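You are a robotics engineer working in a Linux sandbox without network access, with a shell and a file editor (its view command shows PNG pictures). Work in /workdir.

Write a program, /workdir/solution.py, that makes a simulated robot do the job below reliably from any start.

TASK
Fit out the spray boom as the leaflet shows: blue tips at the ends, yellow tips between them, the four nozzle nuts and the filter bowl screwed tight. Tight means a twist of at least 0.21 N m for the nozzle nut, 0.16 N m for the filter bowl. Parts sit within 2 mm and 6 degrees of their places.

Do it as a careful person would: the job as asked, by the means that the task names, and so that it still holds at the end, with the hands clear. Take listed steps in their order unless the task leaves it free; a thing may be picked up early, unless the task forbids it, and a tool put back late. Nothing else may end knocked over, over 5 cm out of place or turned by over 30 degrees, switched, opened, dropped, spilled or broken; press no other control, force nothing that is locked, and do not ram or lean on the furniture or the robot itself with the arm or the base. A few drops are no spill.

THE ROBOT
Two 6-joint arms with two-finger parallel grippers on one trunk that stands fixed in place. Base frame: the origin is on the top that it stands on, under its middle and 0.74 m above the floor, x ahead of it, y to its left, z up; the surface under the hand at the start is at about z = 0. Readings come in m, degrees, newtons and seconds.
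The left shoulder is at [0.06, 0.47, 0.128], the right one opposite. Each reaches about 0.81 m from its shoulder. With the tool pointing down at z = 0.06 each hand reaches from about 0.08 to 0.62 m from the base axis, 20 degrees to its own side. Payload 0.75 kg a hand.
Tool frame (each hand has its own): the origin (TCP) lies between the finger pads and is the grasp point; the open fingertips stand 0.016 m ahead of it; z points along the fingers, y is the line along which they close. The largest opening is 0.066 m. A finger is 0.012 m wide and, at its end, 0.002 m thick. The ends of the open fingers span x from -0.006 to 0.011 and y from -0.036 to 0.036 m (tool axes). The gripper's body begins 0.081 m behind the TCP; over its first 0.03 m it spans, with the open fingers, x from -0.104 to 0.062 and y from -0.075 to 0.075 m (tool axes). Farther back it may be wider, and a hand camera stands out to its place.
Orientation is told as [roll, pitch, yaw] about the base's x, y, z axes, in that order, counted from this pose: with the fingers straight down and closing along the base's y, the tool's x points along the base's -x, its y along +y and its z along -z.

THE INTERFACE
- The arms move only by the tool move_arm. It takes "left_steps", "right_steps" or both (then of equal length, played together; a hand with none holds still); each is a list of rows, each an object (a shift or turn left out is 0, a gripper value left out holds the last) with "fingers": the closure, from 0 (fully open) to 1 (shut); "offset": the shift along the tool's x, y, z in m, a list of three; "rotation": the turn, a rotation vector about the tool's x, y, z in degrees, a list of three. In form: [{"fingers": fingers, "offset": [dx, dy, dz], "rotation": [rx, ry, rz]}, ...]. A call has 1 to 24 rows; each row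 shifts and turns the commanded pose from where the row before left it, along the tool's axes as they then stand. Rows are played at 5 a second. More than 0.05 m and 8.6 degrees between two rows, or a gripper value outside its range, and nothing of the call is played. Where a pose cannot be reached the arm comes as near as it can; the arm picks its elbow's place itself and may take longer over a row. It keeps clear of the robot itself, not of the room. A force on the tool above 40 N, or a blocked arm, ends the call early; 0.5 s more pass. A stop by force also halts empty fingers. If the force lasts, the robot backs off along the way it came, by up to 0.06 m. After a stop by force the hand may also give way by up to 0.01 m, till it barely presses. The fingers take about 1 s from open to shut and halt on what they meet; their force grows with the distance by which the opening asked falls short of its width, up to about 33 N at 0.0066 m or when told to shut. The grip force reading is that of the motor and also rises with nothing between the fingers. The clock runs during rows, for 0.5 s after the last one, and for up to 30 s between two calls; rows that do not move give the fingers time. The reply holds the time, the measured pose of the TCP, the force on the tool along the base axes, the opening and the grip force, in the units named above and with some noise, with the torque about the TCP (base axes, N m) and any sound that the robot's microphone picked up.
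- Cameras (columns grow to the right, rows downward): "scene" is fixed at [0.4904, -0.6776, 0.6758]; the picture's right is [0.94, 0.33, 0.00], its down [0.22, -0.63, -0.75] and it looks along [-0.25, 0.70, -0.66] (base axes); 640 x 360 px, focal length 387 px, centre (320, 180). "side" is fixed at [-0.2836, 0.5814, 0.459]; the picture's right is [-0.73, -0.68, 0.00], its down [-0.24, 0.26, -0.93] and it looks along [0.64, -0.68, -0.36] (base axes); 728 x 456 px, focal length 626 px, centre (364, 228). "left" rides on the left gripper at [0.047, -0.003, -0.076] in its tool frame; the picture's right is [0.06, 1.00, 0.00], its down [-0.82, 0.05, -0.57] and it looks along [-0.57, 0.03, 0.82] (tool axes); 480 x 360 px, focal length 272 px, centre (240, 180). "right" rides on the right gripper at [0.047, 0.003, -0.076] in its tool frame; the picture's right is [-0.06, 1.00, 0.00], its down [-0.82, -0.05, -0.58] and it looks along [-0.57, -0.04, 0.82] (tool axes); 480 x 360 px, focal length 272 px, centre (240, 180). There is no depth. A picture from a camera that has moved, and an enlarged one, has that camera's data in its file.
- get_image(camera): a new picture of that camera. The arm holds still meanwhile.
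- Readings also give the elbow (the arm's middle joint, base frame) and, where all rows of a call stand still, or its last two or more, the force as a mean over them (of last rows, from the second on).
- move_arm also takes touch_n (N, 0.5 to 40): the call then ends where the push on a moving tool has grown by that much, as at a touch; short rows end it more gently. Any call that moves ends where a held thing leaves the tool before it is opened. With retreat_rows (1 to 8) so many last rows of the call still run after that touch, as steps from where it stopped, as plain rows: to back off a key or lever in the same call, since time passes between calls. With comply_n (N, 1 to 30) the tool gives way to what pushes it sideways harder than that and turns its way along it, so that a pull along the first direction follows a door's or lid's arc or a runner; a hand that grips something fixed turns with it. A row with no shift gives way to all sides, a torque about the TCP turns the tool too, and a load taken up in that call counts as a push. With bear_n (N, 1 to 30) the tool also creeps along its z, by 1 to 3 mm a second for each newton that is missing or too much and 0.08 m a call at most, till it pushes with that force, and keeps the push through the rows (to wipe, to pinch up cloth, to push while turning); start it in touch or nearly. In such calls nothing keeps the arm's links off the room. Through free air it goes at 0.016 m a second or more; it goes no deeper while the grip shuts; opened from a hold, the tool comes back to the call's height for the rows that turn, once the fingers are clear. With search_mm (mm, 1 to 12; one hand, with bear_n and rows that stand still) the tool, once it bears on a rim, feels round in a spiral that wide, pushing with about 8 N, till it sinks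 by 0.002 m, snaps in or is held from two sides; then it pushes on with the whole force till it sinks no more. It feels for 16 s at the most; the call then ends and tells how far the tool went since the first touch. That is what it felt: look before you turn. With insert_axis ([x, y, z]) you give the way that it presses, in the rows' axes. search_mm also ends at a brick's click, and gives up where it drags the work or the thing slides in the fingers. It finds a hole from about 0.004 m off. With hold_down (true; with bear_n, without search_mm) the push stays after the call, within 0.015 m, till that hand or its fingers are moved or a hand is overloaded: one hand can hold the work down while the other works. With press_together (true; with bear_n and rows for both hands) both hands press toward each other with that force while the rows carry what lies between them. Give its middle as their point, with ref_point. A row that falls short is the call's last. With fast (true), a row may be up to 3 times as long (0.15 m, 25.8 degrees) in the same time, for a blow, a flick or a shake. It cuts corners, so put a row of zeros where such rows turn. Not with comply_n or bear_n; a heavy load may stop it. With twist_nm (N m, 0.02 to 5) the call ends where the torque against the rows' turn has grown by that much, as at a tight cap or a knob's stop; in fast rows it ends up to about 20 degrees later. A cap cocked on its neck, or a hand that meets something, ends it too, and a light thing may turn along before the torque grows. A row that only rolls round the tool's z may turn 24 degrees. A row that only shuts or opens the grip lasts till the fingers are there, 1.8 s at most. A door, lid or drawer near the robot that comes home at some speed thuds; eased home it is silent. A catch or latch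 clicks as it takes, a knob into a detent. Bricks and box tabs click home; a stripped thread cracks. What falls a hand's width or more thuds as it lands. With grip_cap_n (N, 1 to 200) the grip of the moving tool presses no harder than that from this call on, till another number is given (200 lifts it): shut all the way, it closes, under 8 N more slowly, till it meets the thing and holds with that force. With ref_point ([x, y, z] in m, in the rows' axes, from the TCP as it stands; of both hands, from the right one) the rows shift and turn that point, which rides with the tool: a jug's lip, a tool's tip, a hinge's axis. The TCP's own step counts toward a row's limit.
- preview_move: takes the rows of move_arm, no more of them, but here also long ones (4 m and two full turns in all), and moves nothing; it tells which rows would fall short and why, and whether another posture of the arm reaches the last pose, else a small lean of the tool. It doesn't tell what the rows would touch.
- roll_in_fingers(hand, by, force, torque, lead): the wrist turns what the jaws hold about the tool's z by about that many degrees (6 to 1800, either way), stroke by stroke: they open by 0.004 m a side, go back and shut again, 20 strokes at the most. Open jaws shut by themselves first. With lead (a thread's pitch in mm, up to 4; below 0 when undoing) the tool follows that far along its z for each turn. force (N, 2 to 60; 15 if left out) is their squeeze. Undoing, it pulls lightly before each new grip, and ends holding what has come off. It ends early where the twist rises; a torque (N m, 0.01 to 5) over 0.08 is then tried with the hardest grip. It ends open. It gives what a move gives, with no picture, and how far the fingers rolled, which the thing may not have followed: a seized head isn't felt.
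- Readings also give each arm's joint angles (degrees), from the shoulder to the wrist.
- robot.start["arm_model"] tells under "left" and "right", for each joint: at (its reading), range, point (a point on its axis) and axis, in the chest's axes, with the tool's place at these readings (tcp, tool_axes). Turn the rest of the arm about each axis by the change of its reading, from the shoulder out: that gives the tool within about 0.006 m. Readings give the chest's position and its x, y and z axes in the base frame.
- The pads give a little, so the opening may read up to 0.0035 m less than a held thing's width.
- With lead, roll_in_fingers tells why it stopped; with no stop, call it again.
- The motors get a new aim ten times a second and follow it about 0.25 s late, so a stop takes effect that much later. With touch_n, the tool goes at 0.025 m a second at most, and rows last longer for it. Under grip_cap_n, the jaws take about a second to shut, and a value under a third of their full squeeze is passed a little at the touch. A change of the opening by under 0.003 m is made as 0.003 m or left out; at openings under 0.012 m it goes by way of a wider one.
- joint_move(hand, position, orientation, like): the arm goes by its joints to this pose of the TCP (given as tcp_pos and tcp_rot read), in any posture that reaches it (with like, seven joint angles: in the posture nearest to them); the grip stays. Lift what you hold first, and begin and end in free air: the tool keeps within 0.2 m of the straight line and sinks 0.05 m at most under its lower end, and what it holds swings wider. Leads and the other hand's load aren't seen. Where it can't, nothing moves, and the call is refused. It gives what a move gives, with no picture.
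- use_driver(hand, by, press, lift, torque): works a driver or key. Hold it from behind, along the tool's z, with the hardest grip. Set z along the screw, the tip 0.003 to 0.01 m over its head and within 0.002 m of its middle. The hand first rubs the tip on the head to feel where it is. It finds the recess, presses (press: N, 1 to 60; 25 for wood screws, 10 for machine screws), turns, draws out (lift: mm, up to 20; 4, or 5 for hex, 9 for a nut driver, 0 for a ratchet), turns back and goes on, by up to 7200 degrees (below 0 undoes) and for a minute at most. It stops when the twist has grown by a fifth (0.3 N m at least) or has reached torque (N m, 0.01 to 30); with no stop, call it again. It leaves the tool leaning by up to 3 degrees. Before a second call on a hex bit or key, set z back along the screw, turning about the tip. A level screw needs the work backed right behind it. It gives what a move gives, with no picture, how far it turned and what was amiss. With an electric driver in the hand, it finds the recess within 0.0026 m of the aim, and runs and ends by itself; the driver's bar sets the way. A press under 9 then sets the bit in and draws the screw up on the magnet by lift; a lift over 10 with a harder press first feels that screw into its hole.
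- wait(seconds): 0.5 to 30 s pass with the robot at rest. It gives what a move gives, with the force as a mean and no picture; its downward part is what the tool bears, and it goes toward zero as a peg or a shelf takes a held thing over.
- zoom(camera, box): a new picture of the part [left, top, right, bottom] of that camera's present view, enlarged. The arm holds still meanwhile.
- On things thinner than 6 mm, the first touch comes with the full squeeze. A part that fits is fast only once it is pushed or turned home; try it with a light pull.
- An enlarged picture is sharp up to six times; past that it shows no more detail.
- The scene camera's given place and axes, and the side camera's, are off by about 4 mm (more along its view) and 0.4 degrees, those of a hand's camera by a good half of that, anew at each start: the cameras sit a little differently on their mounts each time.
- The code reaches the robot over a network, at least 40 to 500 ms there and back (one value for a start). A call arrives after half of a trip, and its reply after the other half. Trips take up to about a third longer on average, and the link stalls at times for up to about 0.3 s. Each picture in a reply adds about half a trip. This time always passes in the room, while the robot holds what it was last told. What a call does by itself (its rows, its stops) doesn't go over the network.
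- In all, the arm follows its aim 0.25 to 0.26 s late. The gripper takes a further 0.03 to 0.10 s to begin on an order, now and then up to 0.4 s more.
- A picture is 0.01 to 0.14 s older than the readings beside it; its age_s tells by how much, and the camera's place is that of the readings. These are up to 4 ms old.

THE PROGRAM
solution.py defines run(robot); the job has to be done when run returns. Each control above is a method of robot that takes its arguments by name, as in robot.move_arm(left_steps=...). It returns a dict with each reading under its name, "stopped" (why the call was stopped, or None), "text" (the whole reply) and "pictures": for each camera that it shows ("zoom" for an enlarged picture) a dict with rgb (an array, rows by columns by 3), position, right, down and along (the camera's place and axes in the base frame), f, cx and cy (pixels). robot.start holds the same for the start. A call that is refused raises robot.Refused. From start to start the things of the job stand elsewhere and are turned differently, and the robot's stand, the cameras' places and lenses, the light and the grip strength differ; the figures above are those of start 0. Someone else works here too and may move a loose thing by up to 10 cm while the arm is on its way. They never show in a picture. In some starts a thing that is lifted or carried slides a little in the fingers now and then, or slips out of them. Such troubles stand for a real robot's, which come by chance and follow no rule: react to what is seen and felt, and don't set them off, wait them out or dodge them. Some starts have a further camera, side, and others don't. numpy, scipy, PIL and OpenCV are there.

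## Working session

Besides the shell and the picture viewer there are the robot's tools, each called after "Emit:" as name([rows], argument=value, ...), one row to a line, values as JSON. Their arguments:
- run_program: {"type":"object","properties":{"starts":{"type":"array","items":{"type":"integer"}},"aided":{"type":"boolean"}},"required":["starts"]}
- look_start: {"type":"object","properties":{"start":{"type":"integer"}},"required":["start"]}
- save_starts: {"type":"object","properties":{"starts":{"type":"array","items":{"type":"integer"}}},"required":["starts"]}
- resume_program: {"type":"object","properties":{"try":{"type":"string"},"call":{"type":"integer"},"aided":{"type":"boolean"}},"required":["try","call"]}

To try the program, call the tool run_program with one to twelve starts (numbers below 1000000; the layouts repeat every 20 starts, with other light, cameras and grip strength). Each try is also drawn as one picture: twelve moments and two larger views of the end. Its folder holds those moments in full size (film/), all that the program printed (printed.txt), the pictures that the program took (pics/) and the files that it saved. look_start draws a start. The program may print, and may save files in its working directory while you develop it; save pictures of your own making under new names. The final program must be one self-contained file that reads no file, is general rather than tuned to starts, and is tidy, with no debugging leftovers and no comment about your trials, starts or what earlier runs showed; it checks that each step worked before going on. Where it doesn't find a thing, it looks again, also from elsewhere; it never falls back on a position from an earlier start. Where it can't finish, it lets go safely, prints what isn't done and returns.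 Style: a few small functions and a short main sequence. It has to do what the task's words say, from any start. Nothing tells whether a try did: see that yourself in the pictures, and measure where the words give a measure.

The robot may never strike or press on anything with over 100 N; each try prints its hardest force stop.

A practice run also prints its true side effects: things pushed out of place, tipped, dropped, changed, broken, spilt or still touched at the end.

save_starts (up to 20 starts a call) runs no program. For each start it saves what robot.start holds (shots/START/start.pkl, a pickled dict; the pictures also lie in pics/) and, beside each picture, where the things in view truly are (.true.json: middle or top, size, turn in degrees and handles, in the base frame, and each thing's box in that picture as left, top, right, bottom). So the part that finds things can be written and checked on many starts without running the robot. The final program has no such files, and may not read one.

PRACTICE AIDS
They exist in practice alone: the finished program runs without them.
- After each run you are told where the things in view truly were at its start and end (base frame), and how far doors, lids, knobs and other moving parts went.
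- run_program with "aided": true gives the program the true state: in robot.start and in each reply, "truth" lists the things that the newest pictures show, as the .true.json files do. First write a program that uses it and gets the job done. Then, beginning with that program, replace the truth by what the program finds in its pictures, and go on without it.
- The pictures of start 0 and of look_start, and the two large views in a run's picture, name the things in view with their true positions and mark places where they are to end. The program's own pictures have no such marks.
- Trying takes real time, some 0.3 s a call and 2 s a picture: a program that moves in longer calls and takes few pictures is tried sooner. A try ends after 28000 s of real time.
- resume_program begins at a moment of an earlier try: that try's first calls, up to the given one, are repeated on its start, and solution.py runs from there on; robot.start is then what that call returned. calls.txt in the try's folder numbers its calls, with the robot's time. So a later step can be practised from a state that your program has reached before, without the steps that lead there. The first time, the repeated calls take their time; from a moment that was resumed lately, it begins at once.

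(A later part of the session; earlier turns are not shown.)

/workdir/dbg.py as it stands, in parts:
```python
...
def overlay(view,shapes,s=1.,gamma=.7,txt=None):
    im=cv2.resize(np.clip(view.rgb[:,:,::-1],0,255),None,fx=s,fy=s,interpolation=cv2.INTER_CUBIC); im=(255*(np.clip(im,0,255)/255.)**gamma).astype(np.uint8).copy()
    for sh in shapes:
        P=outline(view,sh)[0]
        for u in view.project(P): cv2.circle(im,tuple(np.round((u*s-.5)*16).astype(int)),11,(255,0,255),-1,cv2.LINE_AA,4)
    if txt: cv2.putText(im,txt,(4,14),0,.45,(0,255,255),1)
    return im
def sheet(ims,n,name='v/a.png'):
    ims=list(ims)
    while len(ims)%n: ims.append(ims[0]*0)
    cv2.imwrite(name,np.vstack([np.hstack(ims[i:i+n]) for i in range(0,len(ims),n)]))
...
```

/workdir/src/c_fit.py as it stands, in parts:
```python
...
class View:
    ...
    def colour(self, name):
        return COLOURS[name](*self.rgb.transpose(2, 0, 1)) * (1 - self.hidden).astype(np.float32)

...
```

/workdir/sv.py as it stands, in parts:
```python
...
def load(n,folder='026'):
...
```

View /workdir/v/a.png

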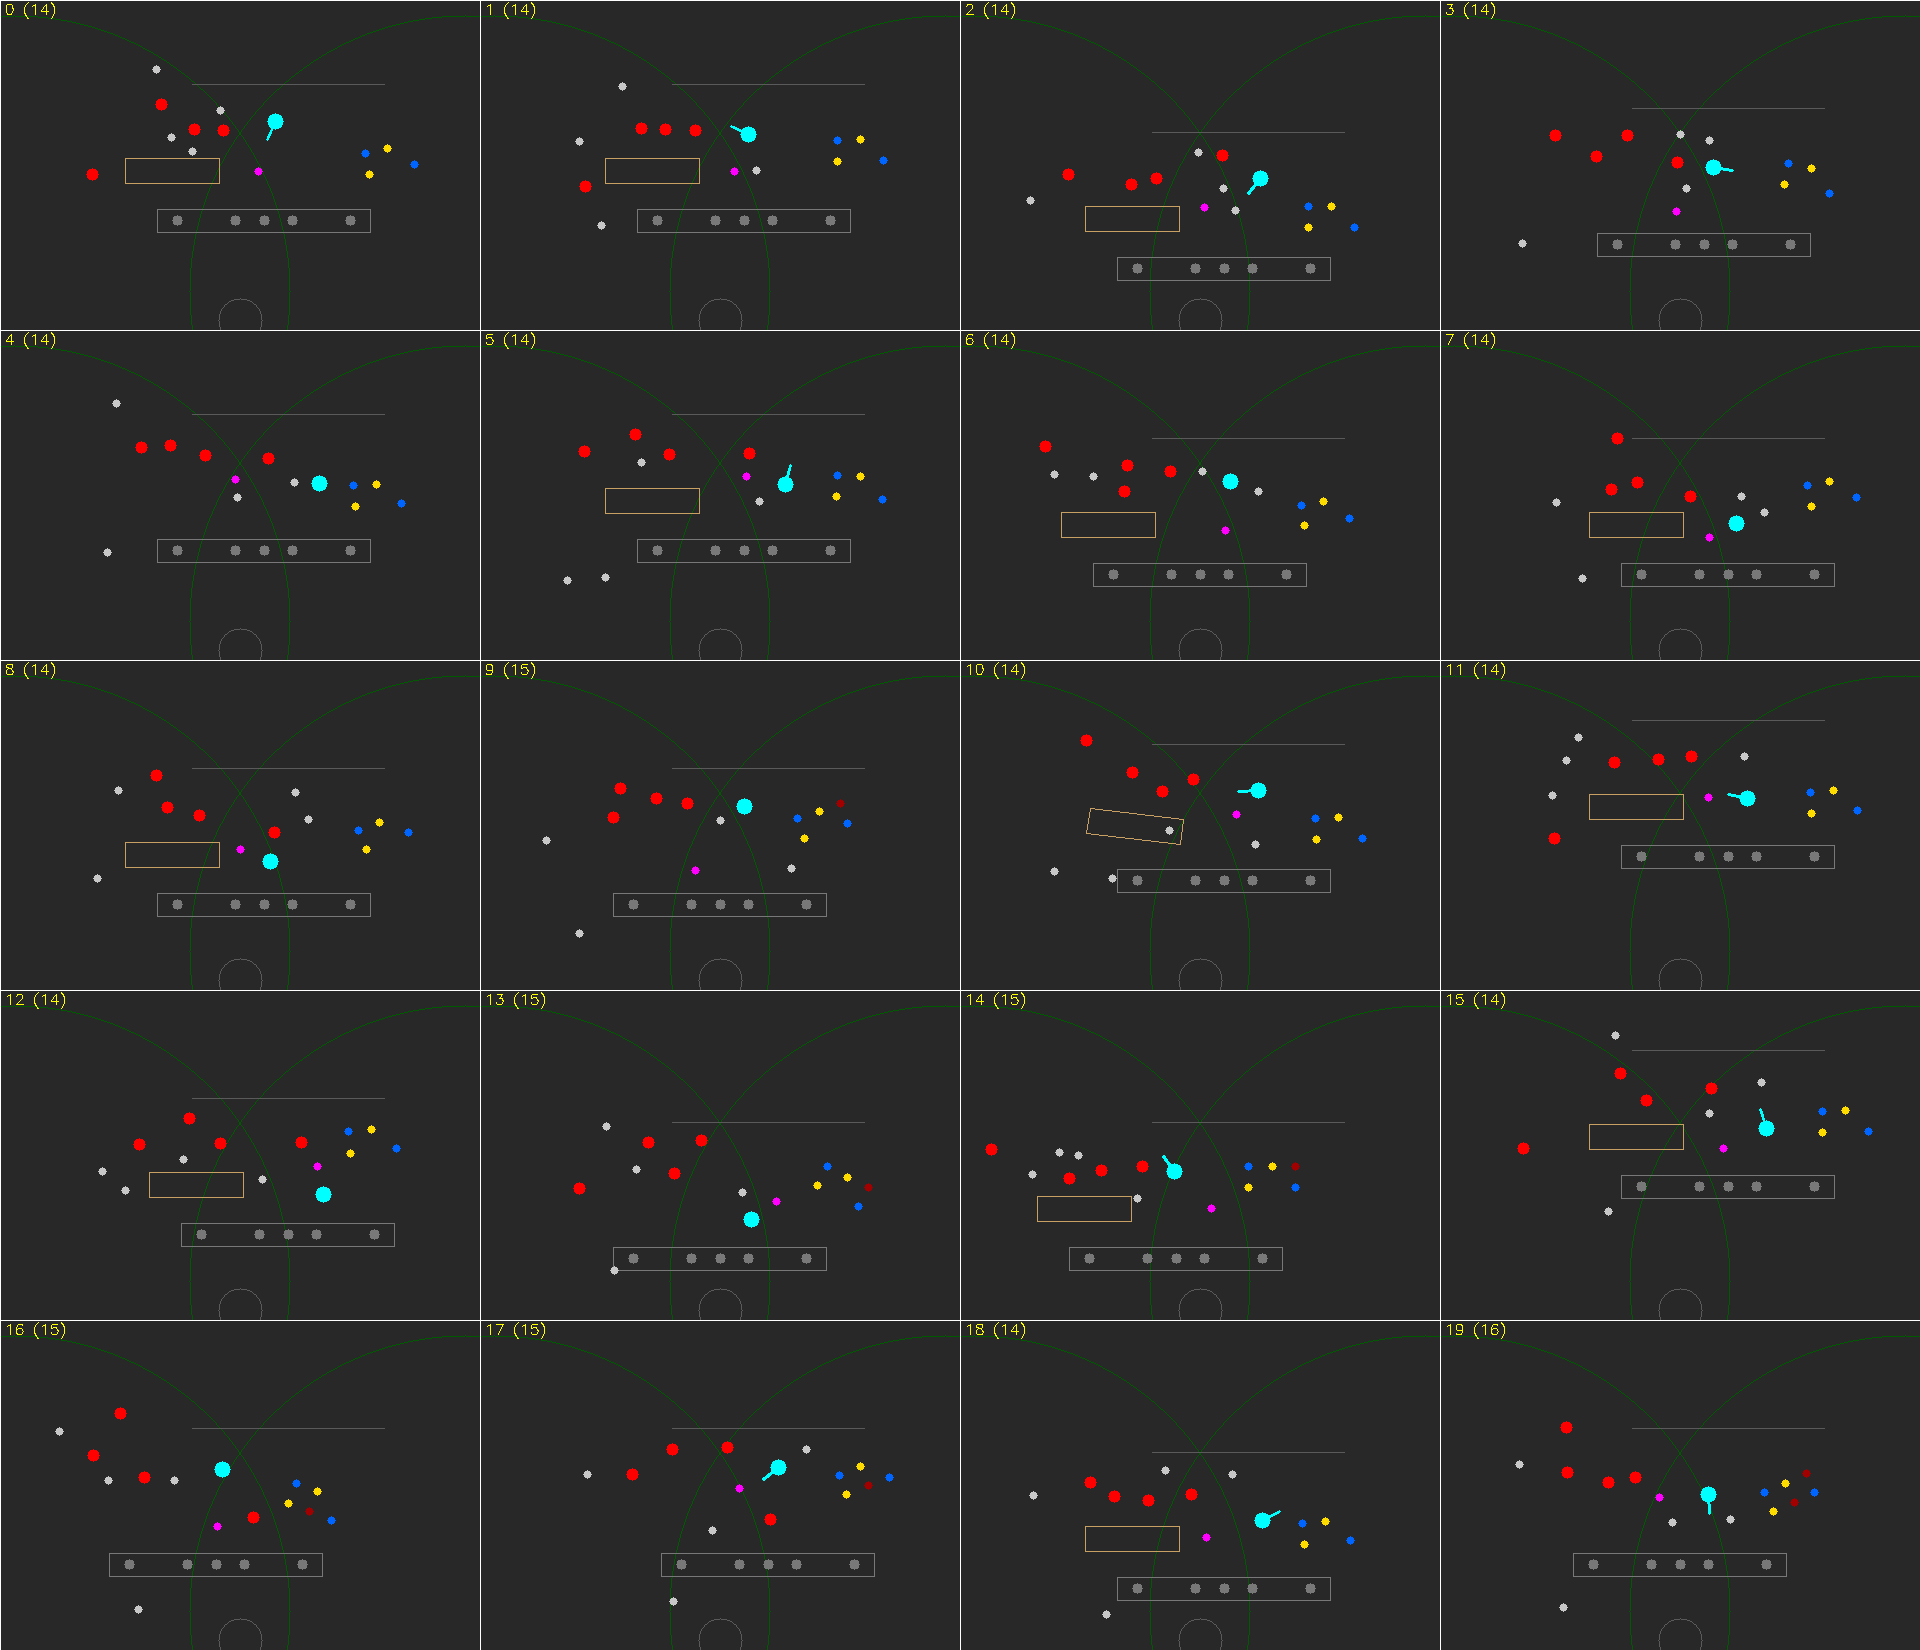

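Emit:
run_program(starts=[110,111,112,113,114,115,116,117,118,119], aided=true)

```text
start 110: the program ran to its end; ended at 50 s after 86 calls; force stops 0; side effects: none; picture: runs/027_start110/film.png
truly, at the start (base frame, m): tip strainer middle [0.282, -0.116, 0.015], turned -156.0 degrees; blue spray tip middle [0.295, -0.338, 0.016], turned -89.0 degrees; tip strainer middle [0.227, 0.303, 0.015], turned 163.0 degrees; yellow spray tip middle [0.293, -0.242, 0.016], turned -89.0 degrees; tip strainer middle [0.311, 0.064, 0.019], turned -10.0 degrees; yellow spray tip middle [0.338, -0.289, 0.016], turned -87.0 degrees; tip strainer middle [0.212, 0.182, 0.015], turned -5.0 degrees; blue spray tip middle [0.337, -0.241, 0.016], turned -91.0 degrees; line filter middle [0.344, -0.076, 0.021], turned 20.0 degrees; nozzle nut middle [0.5, 0.237, 0.01], turned -149.0 degrees; nozzle nut middle [0.433, 0.14, 0.01], turned -64.0 degrees; nozzle nut middle [0.392, 0.078, 0.01], turned -96.0 degrees; nozzle nut middle [0.418, 0.013, 0.01], turned -100.0 degrees; filter bowl middle [0.395, -0.121, 0.018], turned 92.0 degrees; strainer board middle [0.32, 0.135, 0.007], turned -97.0 degrees; spray boom middle [0.22, -0.05, 0.039], turned -90.0 degrees
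truly, at the end (base frame, m): tip strainer middle [0.282, -0.116, 0.015], turned -156.0 degrees; blue spray tip middle [0.295, -0.338, 0.016], turned -89.0 degrees; tip strainer middle [0.227, 0.303, 0.015], turned 163.0 degrees; yellow spray tip middle [0.293, -0.242, 0.016], turned -89.0 degrees; tip strainer middle [0.311, 0.064, 0.019], turned -10.0 degrees; yellow spray tip middle [0.338, -0.289, 0.016], turned -87.0 degrees; tip strainer middle [0.212, 0.182, 0.015], turned -5.0 degrees; blue spray tip middle [0.337, -0.241, 0.016], turned -91.0 degrees; line filter middle [0.344, -0.076, 0.021], turned 20.0 degrees; nozzle nut middle [0.5, 0.237, 0.01], turned -149.0 degrees; nozzle nut middle [0.433, 0.14, 0.01], turned -64.0 degrees; nozzle nut middle [0.392, 0.078, 0.01], turned -96.0 degrees; nozzle nut middle [0.418, 0.013, 0.01], turned -100.0 degrees; filter bowl middle [0.395, -0.121, 0.018], turned 92.0 degrees; red spray tip middle [0.339, -0.337, 0.016], turned -89.0 degrees; red spray tip middle [0.294, -0.29, 0.016], turned -88.0 degrees

start 111: the program ran to its end; ended at 64 s after 86 calls; force stops 0; side effects: none; picture: runs/027_start111/film.png
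truly, at the start (base frame, m): tip strainer middle [0.505, 0.212, 0.015], turned 130.0 degrees; blue spray tip middle [0.354, -0.37, 0.016], turned -86.0 degrees; tip strainer middle [0.466, -0.134, 0.015], turned 170.0 degrees; yellow spray tip middle [0.347, -0.274, 0.016], turned -86.0 degrees; tip strainer middle [0.385, 0.266, 0.015], turned 17.0 degrees; yellow spray tip middle [0.395, -0.319, 0.016], turned -84.0 degrees; tip strainer middle [0.458, 0.236, 0.015], turned 9.0 degrees; blue spray tip middle [0.391, -0.271, 0.016], turned -88.0 degrees; line filter middle [0.38, -0.059, 0.021], turned -68.0 degrees; nozzle nut middle [0.295, 0.261, 0.01], turned 51.0 degrees; nozzle nut middle [0.453, 0.137, 0.01], turned -87.0 degrees; nozzle nut middle [0.459, 0.045, 0.01], turned -4.0 degrees; nozzle nut middle [0.465, -0.024, 0.01], turned -112.0 degrees; filter bowl middle [0.379, -0.14, 0.018], turned 78.0 degrees; spray boom middle [0.27, -0.1, 0.039], turned -90.0 degrees; strainer board middle [0.36, 0.09, 0.007], turned -90.0 degrees
truly, at the end (base frame, m): tip strainer middle [0.505, 0.212, 0.015], turned 130.0 degrees; blue spray tip middle [0.354, -0.37, 0.016], turned -86.0 degrees; tip strainer middle [0.466, -0.134, 0.015], turned 170.0 degrees; yellow spray tip middle [0.347, -0.274, 0.016], turned -86.0 degrees; tip strainer middle [0.385, 0.266, 0.015], turned 17.0 degrees; yellow spray tip middle [0.395, -0.319, 0.016], turned -84.0 degrees; tip strainer middle [0.458, 0.236, 0.015], turned 9.0 degrees; blue spray tip middle [0.391, -0.271, 0.016], turned -88.0 degrees; line filter middle [0.38, -0.059, 0.021], turned -68.0 degrees; nozzle nut middle [0.295, 0.261, 0.01], turned 51.0 degrees; nozzle nut middle [0.453, 0.137, 0.01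], turned -87.0 degrees; nozzle nut middle [0.459, 0.045, 0.01], turned -4.0 degrees; nozzle nut middle [0.465, -0.024, 0.01], turned -112.0 degrees; filter bowl middle [0.379, -0.14, 0.018], turned 78.0 degrees; red spray tip middle [0.351, -0.322, 0.016], turned -85.0 degrees; red spray tip middle [0.398, -0.367, 0.016], turned -86.0 degrees

start 112: the program ran to its end; ended at 74 s after 86 calls; force stops 0; side effects: none; picture: runs/027_start112/film.png
truly, at the start (base frame, m): tip strainer middle [0.313, 0.118, 0.015], turned -74.0 degrees; blue spray tip middle [0.336, -0.325, 0.016], turned -85.0 degrees; tip strainer middle [0.271, -0.048, 0.015], turned 18.0 degrees; yellow spray tip middle [0.327, -0.23, 0.016], turned -84.0 degrees; tip strainer middle [0.289, 0.287, 0.015], turned -90.0 degrees; yellow spray tip middle [0.375, -0.273, 0.016], turned -82.0 degrees; tip strainer middle [0.25, 0.238, 0.015], turned 178.0 degrees; blue spray tip middle [0.371, -0.225, 0.016], turned -87.0 degrees; line filter middle [0.298, -0.161, 0.021], turned -84.0 degrees; nozzle nut middle [0.345, 0.21, 0.01], turned -69.0 degrees; nozzle nut middle [0.398, 0.105, 0.01], turned -115.0 degrees; nozzle nut middle [0.346, 0.041, 0.01], turned -106.0 degrees; nozzle nut middle [0.35, -0.128, 0.01], turned -10.0 degrees; filter bowl middle [0.24, -0.175, 0.025], turned -101.0 degrees; leaflet middle [0.548, -0.111, 0.133], turned -91.0 degrees; red spray tip middle [0.332, -0.277, 0.016], turned -84.0 degrees
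truly, at the end (base frame, m): tip strainer middle [0.313, 0.118, 0.015], turned -74.0 degrees; blue spray tip middle [0.336, -0.325, 0.016], turned -85.0 degrees; tip strainer middle [0.271, -0.048, 0.015], turned 18.0 degrees; yellow spray tip middle [0.327, -0.23, 0.016], turned -84.0 degrees; tip strainer middle [0.289, 0.287, 0.015], turned -90.0 degrees; yellow spray tip middle [0.375, -0.273, 0.016], turned -82.0 degrees; tip strainer middle [0.25, 0.238, 0.015], turned 178.0 degrees; blue spray tip middle [0.371, -0.225, 0.016], turned -87.0 degrees; line filter middle [0.298, -0.161, 0.021], turned -84.0 degrees; nozzle nut middle [0.345, 0.21, 0.01], turned -69.0 degrees; nozzle nut middle [0.398, 0.105, 0.01], turned -115.0 degrees; nozzle nut middle [0.346, 0.041, 0.01], turned -106.0 degrees; nozzle nut middle [0.35, -0.128, 0.01], turned -10.0 degrees; filter bowl middle [0.24, -0.175, 0.025], turned -101.0 degrees; red spray tip middle [0.38, -0.321, 0.016], turned -84.0 degrees; red spray tip middle [0.332, -0.277, 0.016], turned -84.0 degrees

start 113: the program ran to its end; ended at 52 s after 87 calls; force stops 0; side effects: none; picture: runs/027_start113/film.png
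truly, at the start (base frame, m): tip strainer middle [0.292, 0.173, 0.015], turned 23.0 degrees; blue spray tip middle [0.215, -0.29, 0.016], turned -117.0 degrees; tip strainer middle [0.244, -0.047, 0.015], turned 138.0 degrees; yellow spray tip middle [0.259, -0.204, 0.016], turned -117.0 degrees; tip strainer middle [0.383, 0.236, 0.015], turned 23.0 degrees; yellow spray tip middle [0.276, -0.267, 0.016], turned -115.0 degrees; tip strainer middle [0.082, 0.22, 0.015], turned -100.0 degrees; blue spray tip middle [0.298, -0.224, 0.016], turned -119.0 degrees; line filter middle [0.226, -0.118, 0.021], turned -74.0 degrees; nozzle nut middle [0.253, 0.291, 0.01], turned -141.0 degrees; nozzle nut middle [0.35, 0.148, 0.01], turned -107.0 degrees; nozzle nut middle [0.354, 0.038, 0.01], turned -76.0 degrees; nozzle nut middle [0.284, 0.094, 0.01], turned -107.0 degrees; filter bowl middle [0.189, -0.065, 0.025], turned -108.0 degrees; screw tin middle [0.413, 0.464, 0.032], turned -87.0 degrees; spray boom bench stock tray middle [0.45, 0.46, 0.023], turned -92.0 degrees
truly, at the end (base frame, m): tip strainer middle [0.292, 0.173, 0.015], turned 23.0 degrees; blue spray tip middle [0.215, -0.29, 0.016], turned -117.0 degrees; tip strainer middle [0.244, -0.047, 0.015], turned 138.0 degrees; yellow spray tip middle [0.259, -0.204, 0.016], turned -117.0 degrees; tip strainer middle [0.383, 0.236, 0.015], turned 23.0 degrees; yellow spray tip middle [0.276, -0.267, 0.016], turned -115.0 degrees; tip strainer middle [0.082, 0.22, 0.015], turned -100.0 degrees; blue spray tip middle [0.298, -0.224, 0.016], turned -119.0 degrees; line filter middle [0.226, -0.118, 0.021], turned -74.0 degrees; nozzle nut middle [0.253, 0.291, 0.01], turned -141.0 degrees; nozzle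 nut middle [0.35, 0.148, 0.01], turned -107.0 degrees; nozzle nut middle [0.354, 0.038, 0.01], turned -76.0 degrees; nozzle nut middle [0.284, 0.094, 0.01], turned -107.0 degrees; filter bowl middle [0.189, -0.065, 0.025], turned -108.0 degrees; red spray tip middle [0.255, -0.309, 0.016], turned -117.0 degrees; screw tin middle [0.413, 0.464, 0.032], turned -87.0 degrees

start 114: the program ran to its end; ended at 67 s after 86 calls; force stops 0; side effects: none; picture: runs/027_start114/film.png
truly, at the start (base frame, m): tip strainer middle [0.232, 0.131, 0.015], turned -142.0 degrees; blue spray tip middle [0.256, -0.198, 0.016], turned -90.0 degrees; tip strainer middle [0.282, 0.35, 0.015], turned 133.0 degrees; yellow spray tip middle [0.255, -0.102, 0.016], turned -89.0 degrees; tip strainer middle [0.322, 0.253, 0.015], turned 23.0 degrees; yellow spray tip middle [0.299, -0.15, 0.016], turned -88.0 degrees; tip strainer middle [0.329, 0.293, 0.015], turned -105.0 degrees; blue spray tip middle [0.299, -0.102, 0.016], turned -92.0 degrees; line filter middle [0.212, -0.023, 0.021], turned -84.0 degrees; nozzle nut middle [0.335, 0.435, 0.01], turned 175.0 degrees; nozzle nut middle [0.274, 0.272, 0.01], turned -97.0 degrees; nozzle nut middle [0.29, 0.206, 0.01], turned -179.0 degrees; nozzle nut middle [0.299, 0.12, 0.01], turned -110.0 degrees; filter bowl middle [0.288, 0.054, 0.018], turned 35.0 degrees; strainer board middle [0.21, 0.24, 0.007], turned -90.0 degrees; red spray tip middle [0.3, -0.198, 0.016], turned -90.0 degrees
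truly, at the end (base frame, m): tip strainer middle [0.232, 0.131, 0.015], turned -142.0 degrees; blue spray tip middle [0.256, -0.198, 0.016], turned -90.0 degrees; tip strainer middle [0.282, 0.35, 0.015], turned 133.0 degrees; yellow spray tip middle [0.255, -0.102, 0.016], turned -89.0 degrees; tip strainer middle [0.322, 0.253, 0.015], turned 23.0 degrees; yellow spray tip middle [0.299, -0.15, 0.016], turned -88.0 degrees; tip strainer middle [0.329, 0.293, 0.015], turned -105.0 degrees; blue spray tip middle [0.299, -0.102, 0.016], turned -92.0 degrees; line filter middle [0.212, -0.023, 0.021], turned -84.0 degrees; nozzle nut middle [0.335, 0.435, 0.01], turned 175.0 degrees; nozzle nut middle [0.274, 0.272, 0.01], turned -97.0 degrees; nozzle nut middle [0.29, 0.206, 0.01], turned -179.0 degrees; nozzle nut middle [0.299, 0.12, 0.01], turned -110.0 degrees; filter bowl middle [0.288, 0.054, 0.018], turned 35.0 degrees; strainer board middle [0.21, 0.24, 0.007], turned -90.0 degrees; screw tin middle [0.413, 0.564, 0.032], turned -87.0 degrees

start 115: the program ran to its end; ended at 50 s after 86 calls; force stops 0; side effects: none; picture: runs/027_start115/film.png
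truly, at the start (base frame, m): tip strainer middle [0.41, -0.062, 0.015], turned 149.0 degrees; blue spray tip middle [0.371, -0.392, 0.016], turned -90.0 degrees; tip strainer middle [0.473, -0.17, 0.015], turned 22.0 degrees; yellow spray tip middle [0.37, -0.296, 0.016], turned -89.0 degrees; tip strainer middle [0.572, 0.134, 0.015], turned 81.0 degrees; yellow spray tip middle [0.415, -0.344, 0.016], turned -87.0 degrees; tip strainer middle [0.206, 0.149, 0.015], turned 51.0 degrees; blue spray tip middle [0.414, -0.296, 0.016], turned -92.0 degrees; line filter middle [0.337, -0.091, 0.021], turned -56.0 degrees; nozzle nut middle [0.336, 0.326, 0.01], turned 167.0 degrees; nozzle nut middle [0.492, 0.125, 0.01], turned 51.0 degrees; nozzle nut middle [0.437, 0.069, 0.01], turned -91.0 degrees; nozzle nut middle [0.461, -0.065, 0.01], turned -63.0 degrees; filter bowl middle [0.379, -0.181, 0.018], turned 19.0 degrees; spray boom middle [0.27, -0.1, 0.039], turned -90.0 degrees; strainer board middle [0.36, 0.09, 0.007], turned -90.0 degrees
truly, at the end (base frame, m): tip strainer middle [0.41, -0.062, 0.015], turned 149.0 degrees; blue spray tip middle [0.371, -0.392, 0.016], turned -90.0 degrees; tip strainer middle [0.473, -0.17, 0.015], turned 22.0 degrees; yellow spray tip middle [0.37, -0.296, 0.016], turned -89.0 degrees; tip strainer middle [0.572, 0.134, 0.015], turned 81.0 degrees; yellow spray tip middle [0.415, -0.344, 0.016], turned -87.0 degrees; tip strainer middle [0.206, 0.149, 0.015], turned 51.0 degrees; blue spray tip middle [0.414, -0.296, 0.016], turned -92.0 degrees; line filter middle [0.337, -0.091, 0.021], turned -56.0 degrees; nozzle nut middle [0.336, 0.326, 0.01], turned 167.0 degrees; nozzle nut middle [0.492, 0.125, 0.01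], turned 51.0 degrees; nozzle nut middle [0.437, 0.069, 0.01], turned -91.0 degrees; nozzle nut middle [0.461, -0.065, 0.01], turned -63.0 degrees; filter bowl middle [0.379, -0.181, 0.018], turned 19.0 degrees; red spray tip middle [0.371, -0.344, 0.016], turned -89.0 degrees; red spray tip middle [0.415, -0.392, 0.016], turned -89.0 degrees

start 116: the program ran to its end; ended at 52 s after 86 calls; force stops 0; side effects: none; picture: runs/027_start116/film.png
truly, at the start (base frame, m): tip strainer middle [0.434, 0.377, 0.015], turned 85.0 degrees; blue spray tip middle [0.25, -0.19, 0.016], turned -112.0 degrees; tip strainer middle [0.064, 0.211, 0.015], turned 139.0 degrees; yellow spray tip middle [0.285, -0.1, 0.016], turned -111.0 degrees; tip strainer middle [0.333, 0.136, 0.015], turned -153.0 degrees; yellow spray tip middle [0.309, -0.161, 0.016], turned -110.0 degrees; tip strainer middle [0.332, 0.274, 0.015], turned -129.0 degrees; blue spray tip middle [0.326, -0.116, 0.016], turned -114.0 degrees; line filter middle [0.236, 0.048, 0.021], turned -120.0 degrees; nozzle nut middle [0.472, 0.248, 0.01], turned -132.0 degrees; nozzle nut middle [0.385, 0.306, 0.01], turned 56.0 degrees; nozzle nut middle [0.339, 0.198, 0.01], turned 127.0 degrees; nozzle nut middle [0.256, -0.029, 0.01], turned -171.0 degrees; filter bowl middle [0.356, 0.037, 0.025], turned -76.0 degrees; screw tin middle [0.463, 0.564, 0.032], turned -87.0 degrees; spray boom bench stock tray middle [0.5, 0.56, 0.023], turned -91.0 degrees
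truly, at the end (base frame, m): tip strainer middle [0.434, 0.377, 0.015], turned 85.0 degrees; blue spray tip middle [0.25, -0.19, 0.016], turned -112.0 degrees; tip strainer middle [0.064, 0.211, 0.015], turned 139.0 degrees; yellow spray tip middle [0.285, -0.1, 0.016], turned -111.0 degrees; tip strainer middle [0.333, 0.136, 0.015], turned -153.0 degrees; yellow spray tip middle [0.309, -0.161, 0.016], turned -110.0 degrees; tip strainer middle [0.332, 0.274, 0.015], turned -129.0 degrees; blue spray tip middle [0.326, -0.116, 0.016], turned -114.0 degrees; line filter middle [0.236, 0.048, 0.021], turned -120.0 degrees; nozzle nut middle [0.472, 0.248, 0.01], turned -132.0 degrees; nozzle nut middle [0.385, 0.306, 0.01], turned 56.0 degrees; nozzle nut middle [0.339, 0.198, 0.01], turned 127.0 degrees; nozzle nut middle [0.256, -0.029, 0.01], turned -171.0 degrees; filter bowl middle [0.356, 0.037, 0.025], turned -76.0 degrees; strainer board middle [0.26, 0.24, 0.007], turned -90.0 degrees; red spray tip middle [0.291, -0.206, 0.016], turned -112.0 degrees

start 117: the program ran to its end; ended at 50 s after 86 calls; force stops 0; side effects: none; picture: runs/027_start117/film.png
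truly, at the start (base frame, m): tip strainer middle [0.345, 0.276, 0.015], turned 68.0 degrees; blue spray tip middle [0.339, -0.353, 0.016], turned -68.0 degrees; tip strainer middle [0.081, 0.097, 0.015], turned 130.0 degrees; yellow spray tip middle [0.303, -0.264, 0.016], turned -67.0 degrees; tip strainer middle [0.396, -0.181, 0.015], turned 29.0 degrees; yellow spray tip middle [0.362, -0.292, 0.016], turned -66.0 degrees; tip strainer middle [0.228, 0.015, 0.015], turned 26.0 degrees; blue spray tip middle [0.343, -0.248, 0.016], turned -70.0 degrees; line filter middle [0.315, -0.04, 0.021], turned 172.0 degrees; nozzle nut middle [0.345, 0.183, 0.01], turned 115.0 degrees; nozzle nut middle [0.396, 0.098, 0.01], turned -50.0 degrees; nozzle nut middle [0.401, -0.015, 0.01], turned -89.0 degrees; nozzle nut middle [0.251, -0.106, 0.01], turned -69.0 degrees; filter bowl middle [0.36, -0.121, 0.018], turned 131.0 degrees; strainer board middle [0.261, 0.106, 0.007], turned -89.0 degrees; spray boom middle [0.17, -0.1, 0.039], turned -90.0 degrees
truly, at the end (base frame, m): tip strainer middle [0.345, 0.276, 0.015], turned 68.0 degrees; blue spray tip middle [0.339, -0.353, 0.016], turned -68.0 degrees; tip strainer middle [0.081, 0.097, 0.015], turned 130.0 degrees; yellow spray tip middle [0.303, -0.264, 0.016], turned -67.0 degrees; tip strainer middle [0.396, -0.181, 0.015], turned 29.0 degrees; yellow spray tip middle [0.362, -0.292, 0.016], turned -66.0 degrees; tip strainer middle [0.228, 0.015, 0.015], turned 26.0 degrees; blue spray tip middle [0.343, -0.248, 0.016], turned -70.0 degrees; line filter middle [0.315, -0.04, 0.021], turned 172.0 degrees; nozzle nut middle [0.345, 0.183, 0.01], turned 115.0 degrees; nozzle nut middle [0.396, 0.098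, 0.01], turned -50.0 degrees; nozzle nut middle [0.401, -0.015, 0.01], turned -89.0 degrees; nozzle nut middle [0.251, -0.106, 0.01], turned -69.0 degrees; filter bowl middle [0.36, -0.121, 0.018], turned 131.0 degrees; red spray tip middle [0.321, -0.309, 0.016], turned -67.0 degrees; red spray tip middle [0.38, -0.336, 0.016], turned -68.0 degrees

start 118: the program ran to its end; ended at 60 s after 86 calls; force stops 0; side effects: none; picture: runs/027_start118/film.png
truly, at the start (base frame, m): tip strainer middle [0.353, 0.072, 0.015], turned -15.0 degrees; blue spray tip middle [0.208, -0.314, 0.016], turned -85.0 degrees; tip strainer middle [0.054, 0.194, 0.015], turned -134.0 degrees; yellow spray tip middle [0.198, -0.218, 0.016], turned -84.0 degrees; tip strainer middle [0.302, 0.347, 0.015], turned 91.0 degrees; yellow spray tip middle [0.247, -0.262, 0.016], turned -82.0 degrees; tip strainer middle [0.345, -0.067, 0.015], turned -156.0 degrees; blue spray tip middle [0.242, -0.214, 0.016], turned -87.0 degrees; line filter middle [0.214, -0.014, 0.021], turned -106.0 degrees; nozzle nut middle [0.329, 0.229, 0.01], turned -18.0 degrees; nozzle nut middle [0.299, 0.178, 0.01], turned -80.0 degrees; nozzle nut middle [0.29, 0.108, 0.01], turned -95.0 degrees; nozzle nut middle [0.304, 0.018, 0.01], turned -108.0 degrees; filter bowl middle [0.248, -0.13, 0.018], turned -60.0 degrees; strainer board middle [0.21, 0.14, 0.007], turned -90.0 degrees; tip board middle [0.225, -0.264, 0.005], turned -84.0 degrees
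truly, at the end (base frame, m): tip strainer middle [0.353, 0.072, 0.015], turned -15.0 degrees; blue spray tip middle [0.208, -0.314, 0.016], turned -85.0 degrees; tip strainer middle [0.054, 0.194, 0.015], turned -134.0 degrees; yellow spray tip middle [0.198, -0.218, 0.016], turned -84.0 degrees; tip strainer middle [0.302, 0.347, 0.015], turned 91.0 degrees; yellow spray tip middle [0.247, -0.262, 0.016], turned -82.0 degrees; tip strainer middle [0.345, -0.067, 0.015], turned -156.0 degrees; blue spray tip middle [0.242, -0.214, 0.016], turned -87.0 degrees; line filter middle [0.214, -0.014, 0.021], turned -106.0 degrees; nozzle nut middle [0.329, 0.229, 0.01], turned -18.0 degrees; nozzle nut middle [0.299, 0.178, 0.01], turned -80.0 degrees; nozzle nut middle [0.29, 0.108, 0.01], turned -95.0 degrees; nozzle nut middle [0.304, 0.018, 0.01], turned -108.0 degrees; filter bowl middle [0.248, -0.13, 0.018], turned -60.0 degrees; red spray tip middle [0.251, -0.309, 0.016], turned -84.0 degrees; screw tin middle [0.413, 0.464, 0.032], turned -87.0 degrees

start 119: the program ran to its end; ended at 62 s after 86 calls; force stops 0; side effects: none; picture: runs/027_start119/film.png
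truly, at the start (base frame, m): tip strainer middle [0.366, 0.334, 0.015], turned 10.0 degrees; blue spray tip middle [0.307, -0.281, 0.016], turned -65.0 degrees; tip strainer middle [0.245, 0.015, 0.015], turned 116.0 degrees; yellow spray tip middle [0.267, -0.194, 0.016], turned -65.0 degrees; tip strainer middle [0.251, -0.105, 0.015], turned -47.0 degrees; yellow spray tip middle [0.327, -0.219, 0.016], turned -63.0 degrees; tip strainer middle [0.067, 0.243, 0.015], turned -121.0 degrees; blue spray tip middle [0.307, -0.176, 0.016], turned -68.0 degrees; line filter middle [0.297, 0.042, 0.021], turned -89.0 degrees; nozzle nut middle [0.443, 0.237, 0.01], turned -27.0 degrees; nozzle nut middle [0.348, 0.235, 0.01], turned -136.0 degrees; nozzle nut middle [0.329, 0.148, 0.01], turned -94.0 degrees; nozzle nut middle [0.338, 0.092, 0.01], turned -87.0 degrees; filter bowl middle [0.304, -0.06, 0.018], turned -179.0 degrees; red spray tip middle [0.347, -0.263, 0.016], turned -65.0 degrees; red spray tip middle [0.287, -0.238, 0.016], turned -64.0 degrees
truly, at the end (base frame, m): tip strainer middle [0.366, 0.334, 0.015], turned 10.0 degrees; blue spray tip middle [0.307, -0.281, 0.016], turned -65.0 degrees; tip strainer middle [0.245, 0.015, 0.015], turned 116.0 degrees; yellow spray tip middle [0.267, -0.194, 0.016], turned -65.0 degrees; tip strainer middle [0.251, -0.105, 0.015], turned -47.0 degrees; yellow spray tip middle [0.327, -0.219, 0.016], turned -63.0 degrees; tip strainer middle [0.067, 0.243, 0.015], turned -121.0 degrees; blue spray tip middle [0.307, -0.176, 0.016], turned -68.0 degrees; line filter middle [0.297, 0.042, 0.021], turned -89.0 degrees; nozzle nut middle [0.443, 0.237, 0.01], turned -27.0 degrees; nozzle nut middle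 [0.348, 0.235, 0.01], turned -136.0 degrees; nozzle nut middle [0.329, 0.148, 0.01], turned -94.0 degrees; nozzle nut middle [0.338, 0.092, 0.01], turned -87.0 degrees; filter bowl middle [0.304, -0.06, 0.018], turned -179.0 degrees; red spray tip middle [0.347, -0.263, 0.016], turned -65.0 degrees; red spray tip middle [0.287, -0.238, 0.016], turned -64.0 degrees
```

```bash
cd /workdir && cat > t2.py <<'E'
from sv import *
n=int(sys.argv[1])
views,st=load(n)
sheet([overlay(v,[],gamma=1) for v in views],4)
E
python3 t2.py 114
```

```text
(no output)
```

View /workdir/v/a.png

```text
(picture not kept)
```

```bash
cd /workdir && cat > t3.py <<'E'
from sv import *
ims=[]
for n in range(100,120):
    views,st=load(n)
    for v in (views[2],views[6]) if n%2 else (views[1],views[5]):
        r,g,b=v.rgb.transpose(2,0,1)
        wood=(r>1.12*b)&(r<1.6*b)&(g>1.06*b)&(r>g)&(r<1.2*g)&(g>110)
        im=np.clip(v.rgb[:,:,::-1],0,255).astype(np.uint8)
        im[wood]=(0,128,255); im[v.colour('mat')>0]=(0,70,0); im[v.hidden>0]=(60,0,0)
        ims.append(cv2.resize(im,(240,180),interpolation=cv2.INTER_AREA))
sheet(ims,8)
E
python3 t3.py; python3 -c "
import pickle,numpy as np
np.set_printoptions(suppress=True,precision=4)
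d=pickle.load(open('shots/0/start.pkl','rb'))
for k,v in d['arm_model']['left'].items(): print(k,np.array(v).tolist())"
```

```text
at [50.57, 9.04, 0.0, 71.79, 0.08, 100.0, 50.33]
range [[-175.0, 175.0], [-104.0, 70.0], [0.0, 0.0], [2.0, 178.0], [-175.0, 175.0], [-105.0, 126.0], [-175.0, 175.0]]
point [[0.06, 0.47, -0.048], [0.06, 0.47, 0.0], [0.06, 0.47, 0.0], [0.1273, 0.3882, 0.287], [0.2527, 0.2357, 0.3188], [0.3154, 0.1594, 0.3347], [0.3143, 0.1605, 0.23]]
axis [[0.0, 0.0, -1.0], [0.7724, 0.6351, 0.0], [0.0, 0.0, 0.0], [0.7724, 0.6351, 0.0], [-0.627, 0.7625, -0.1593], [0.7725, 0.635, -0.0013], [0.0103, -0.0105, 0.9999]]
slides [False, False, False, False, False, False, False]
tcp [0.3134, 0.1615, 0.135]
tool_axes [[-0.9999, 0.0035, 0.0095], [0.0036, 0.9999, 0.0104], [-0.0095, 0.0105, -0.9999]]
```

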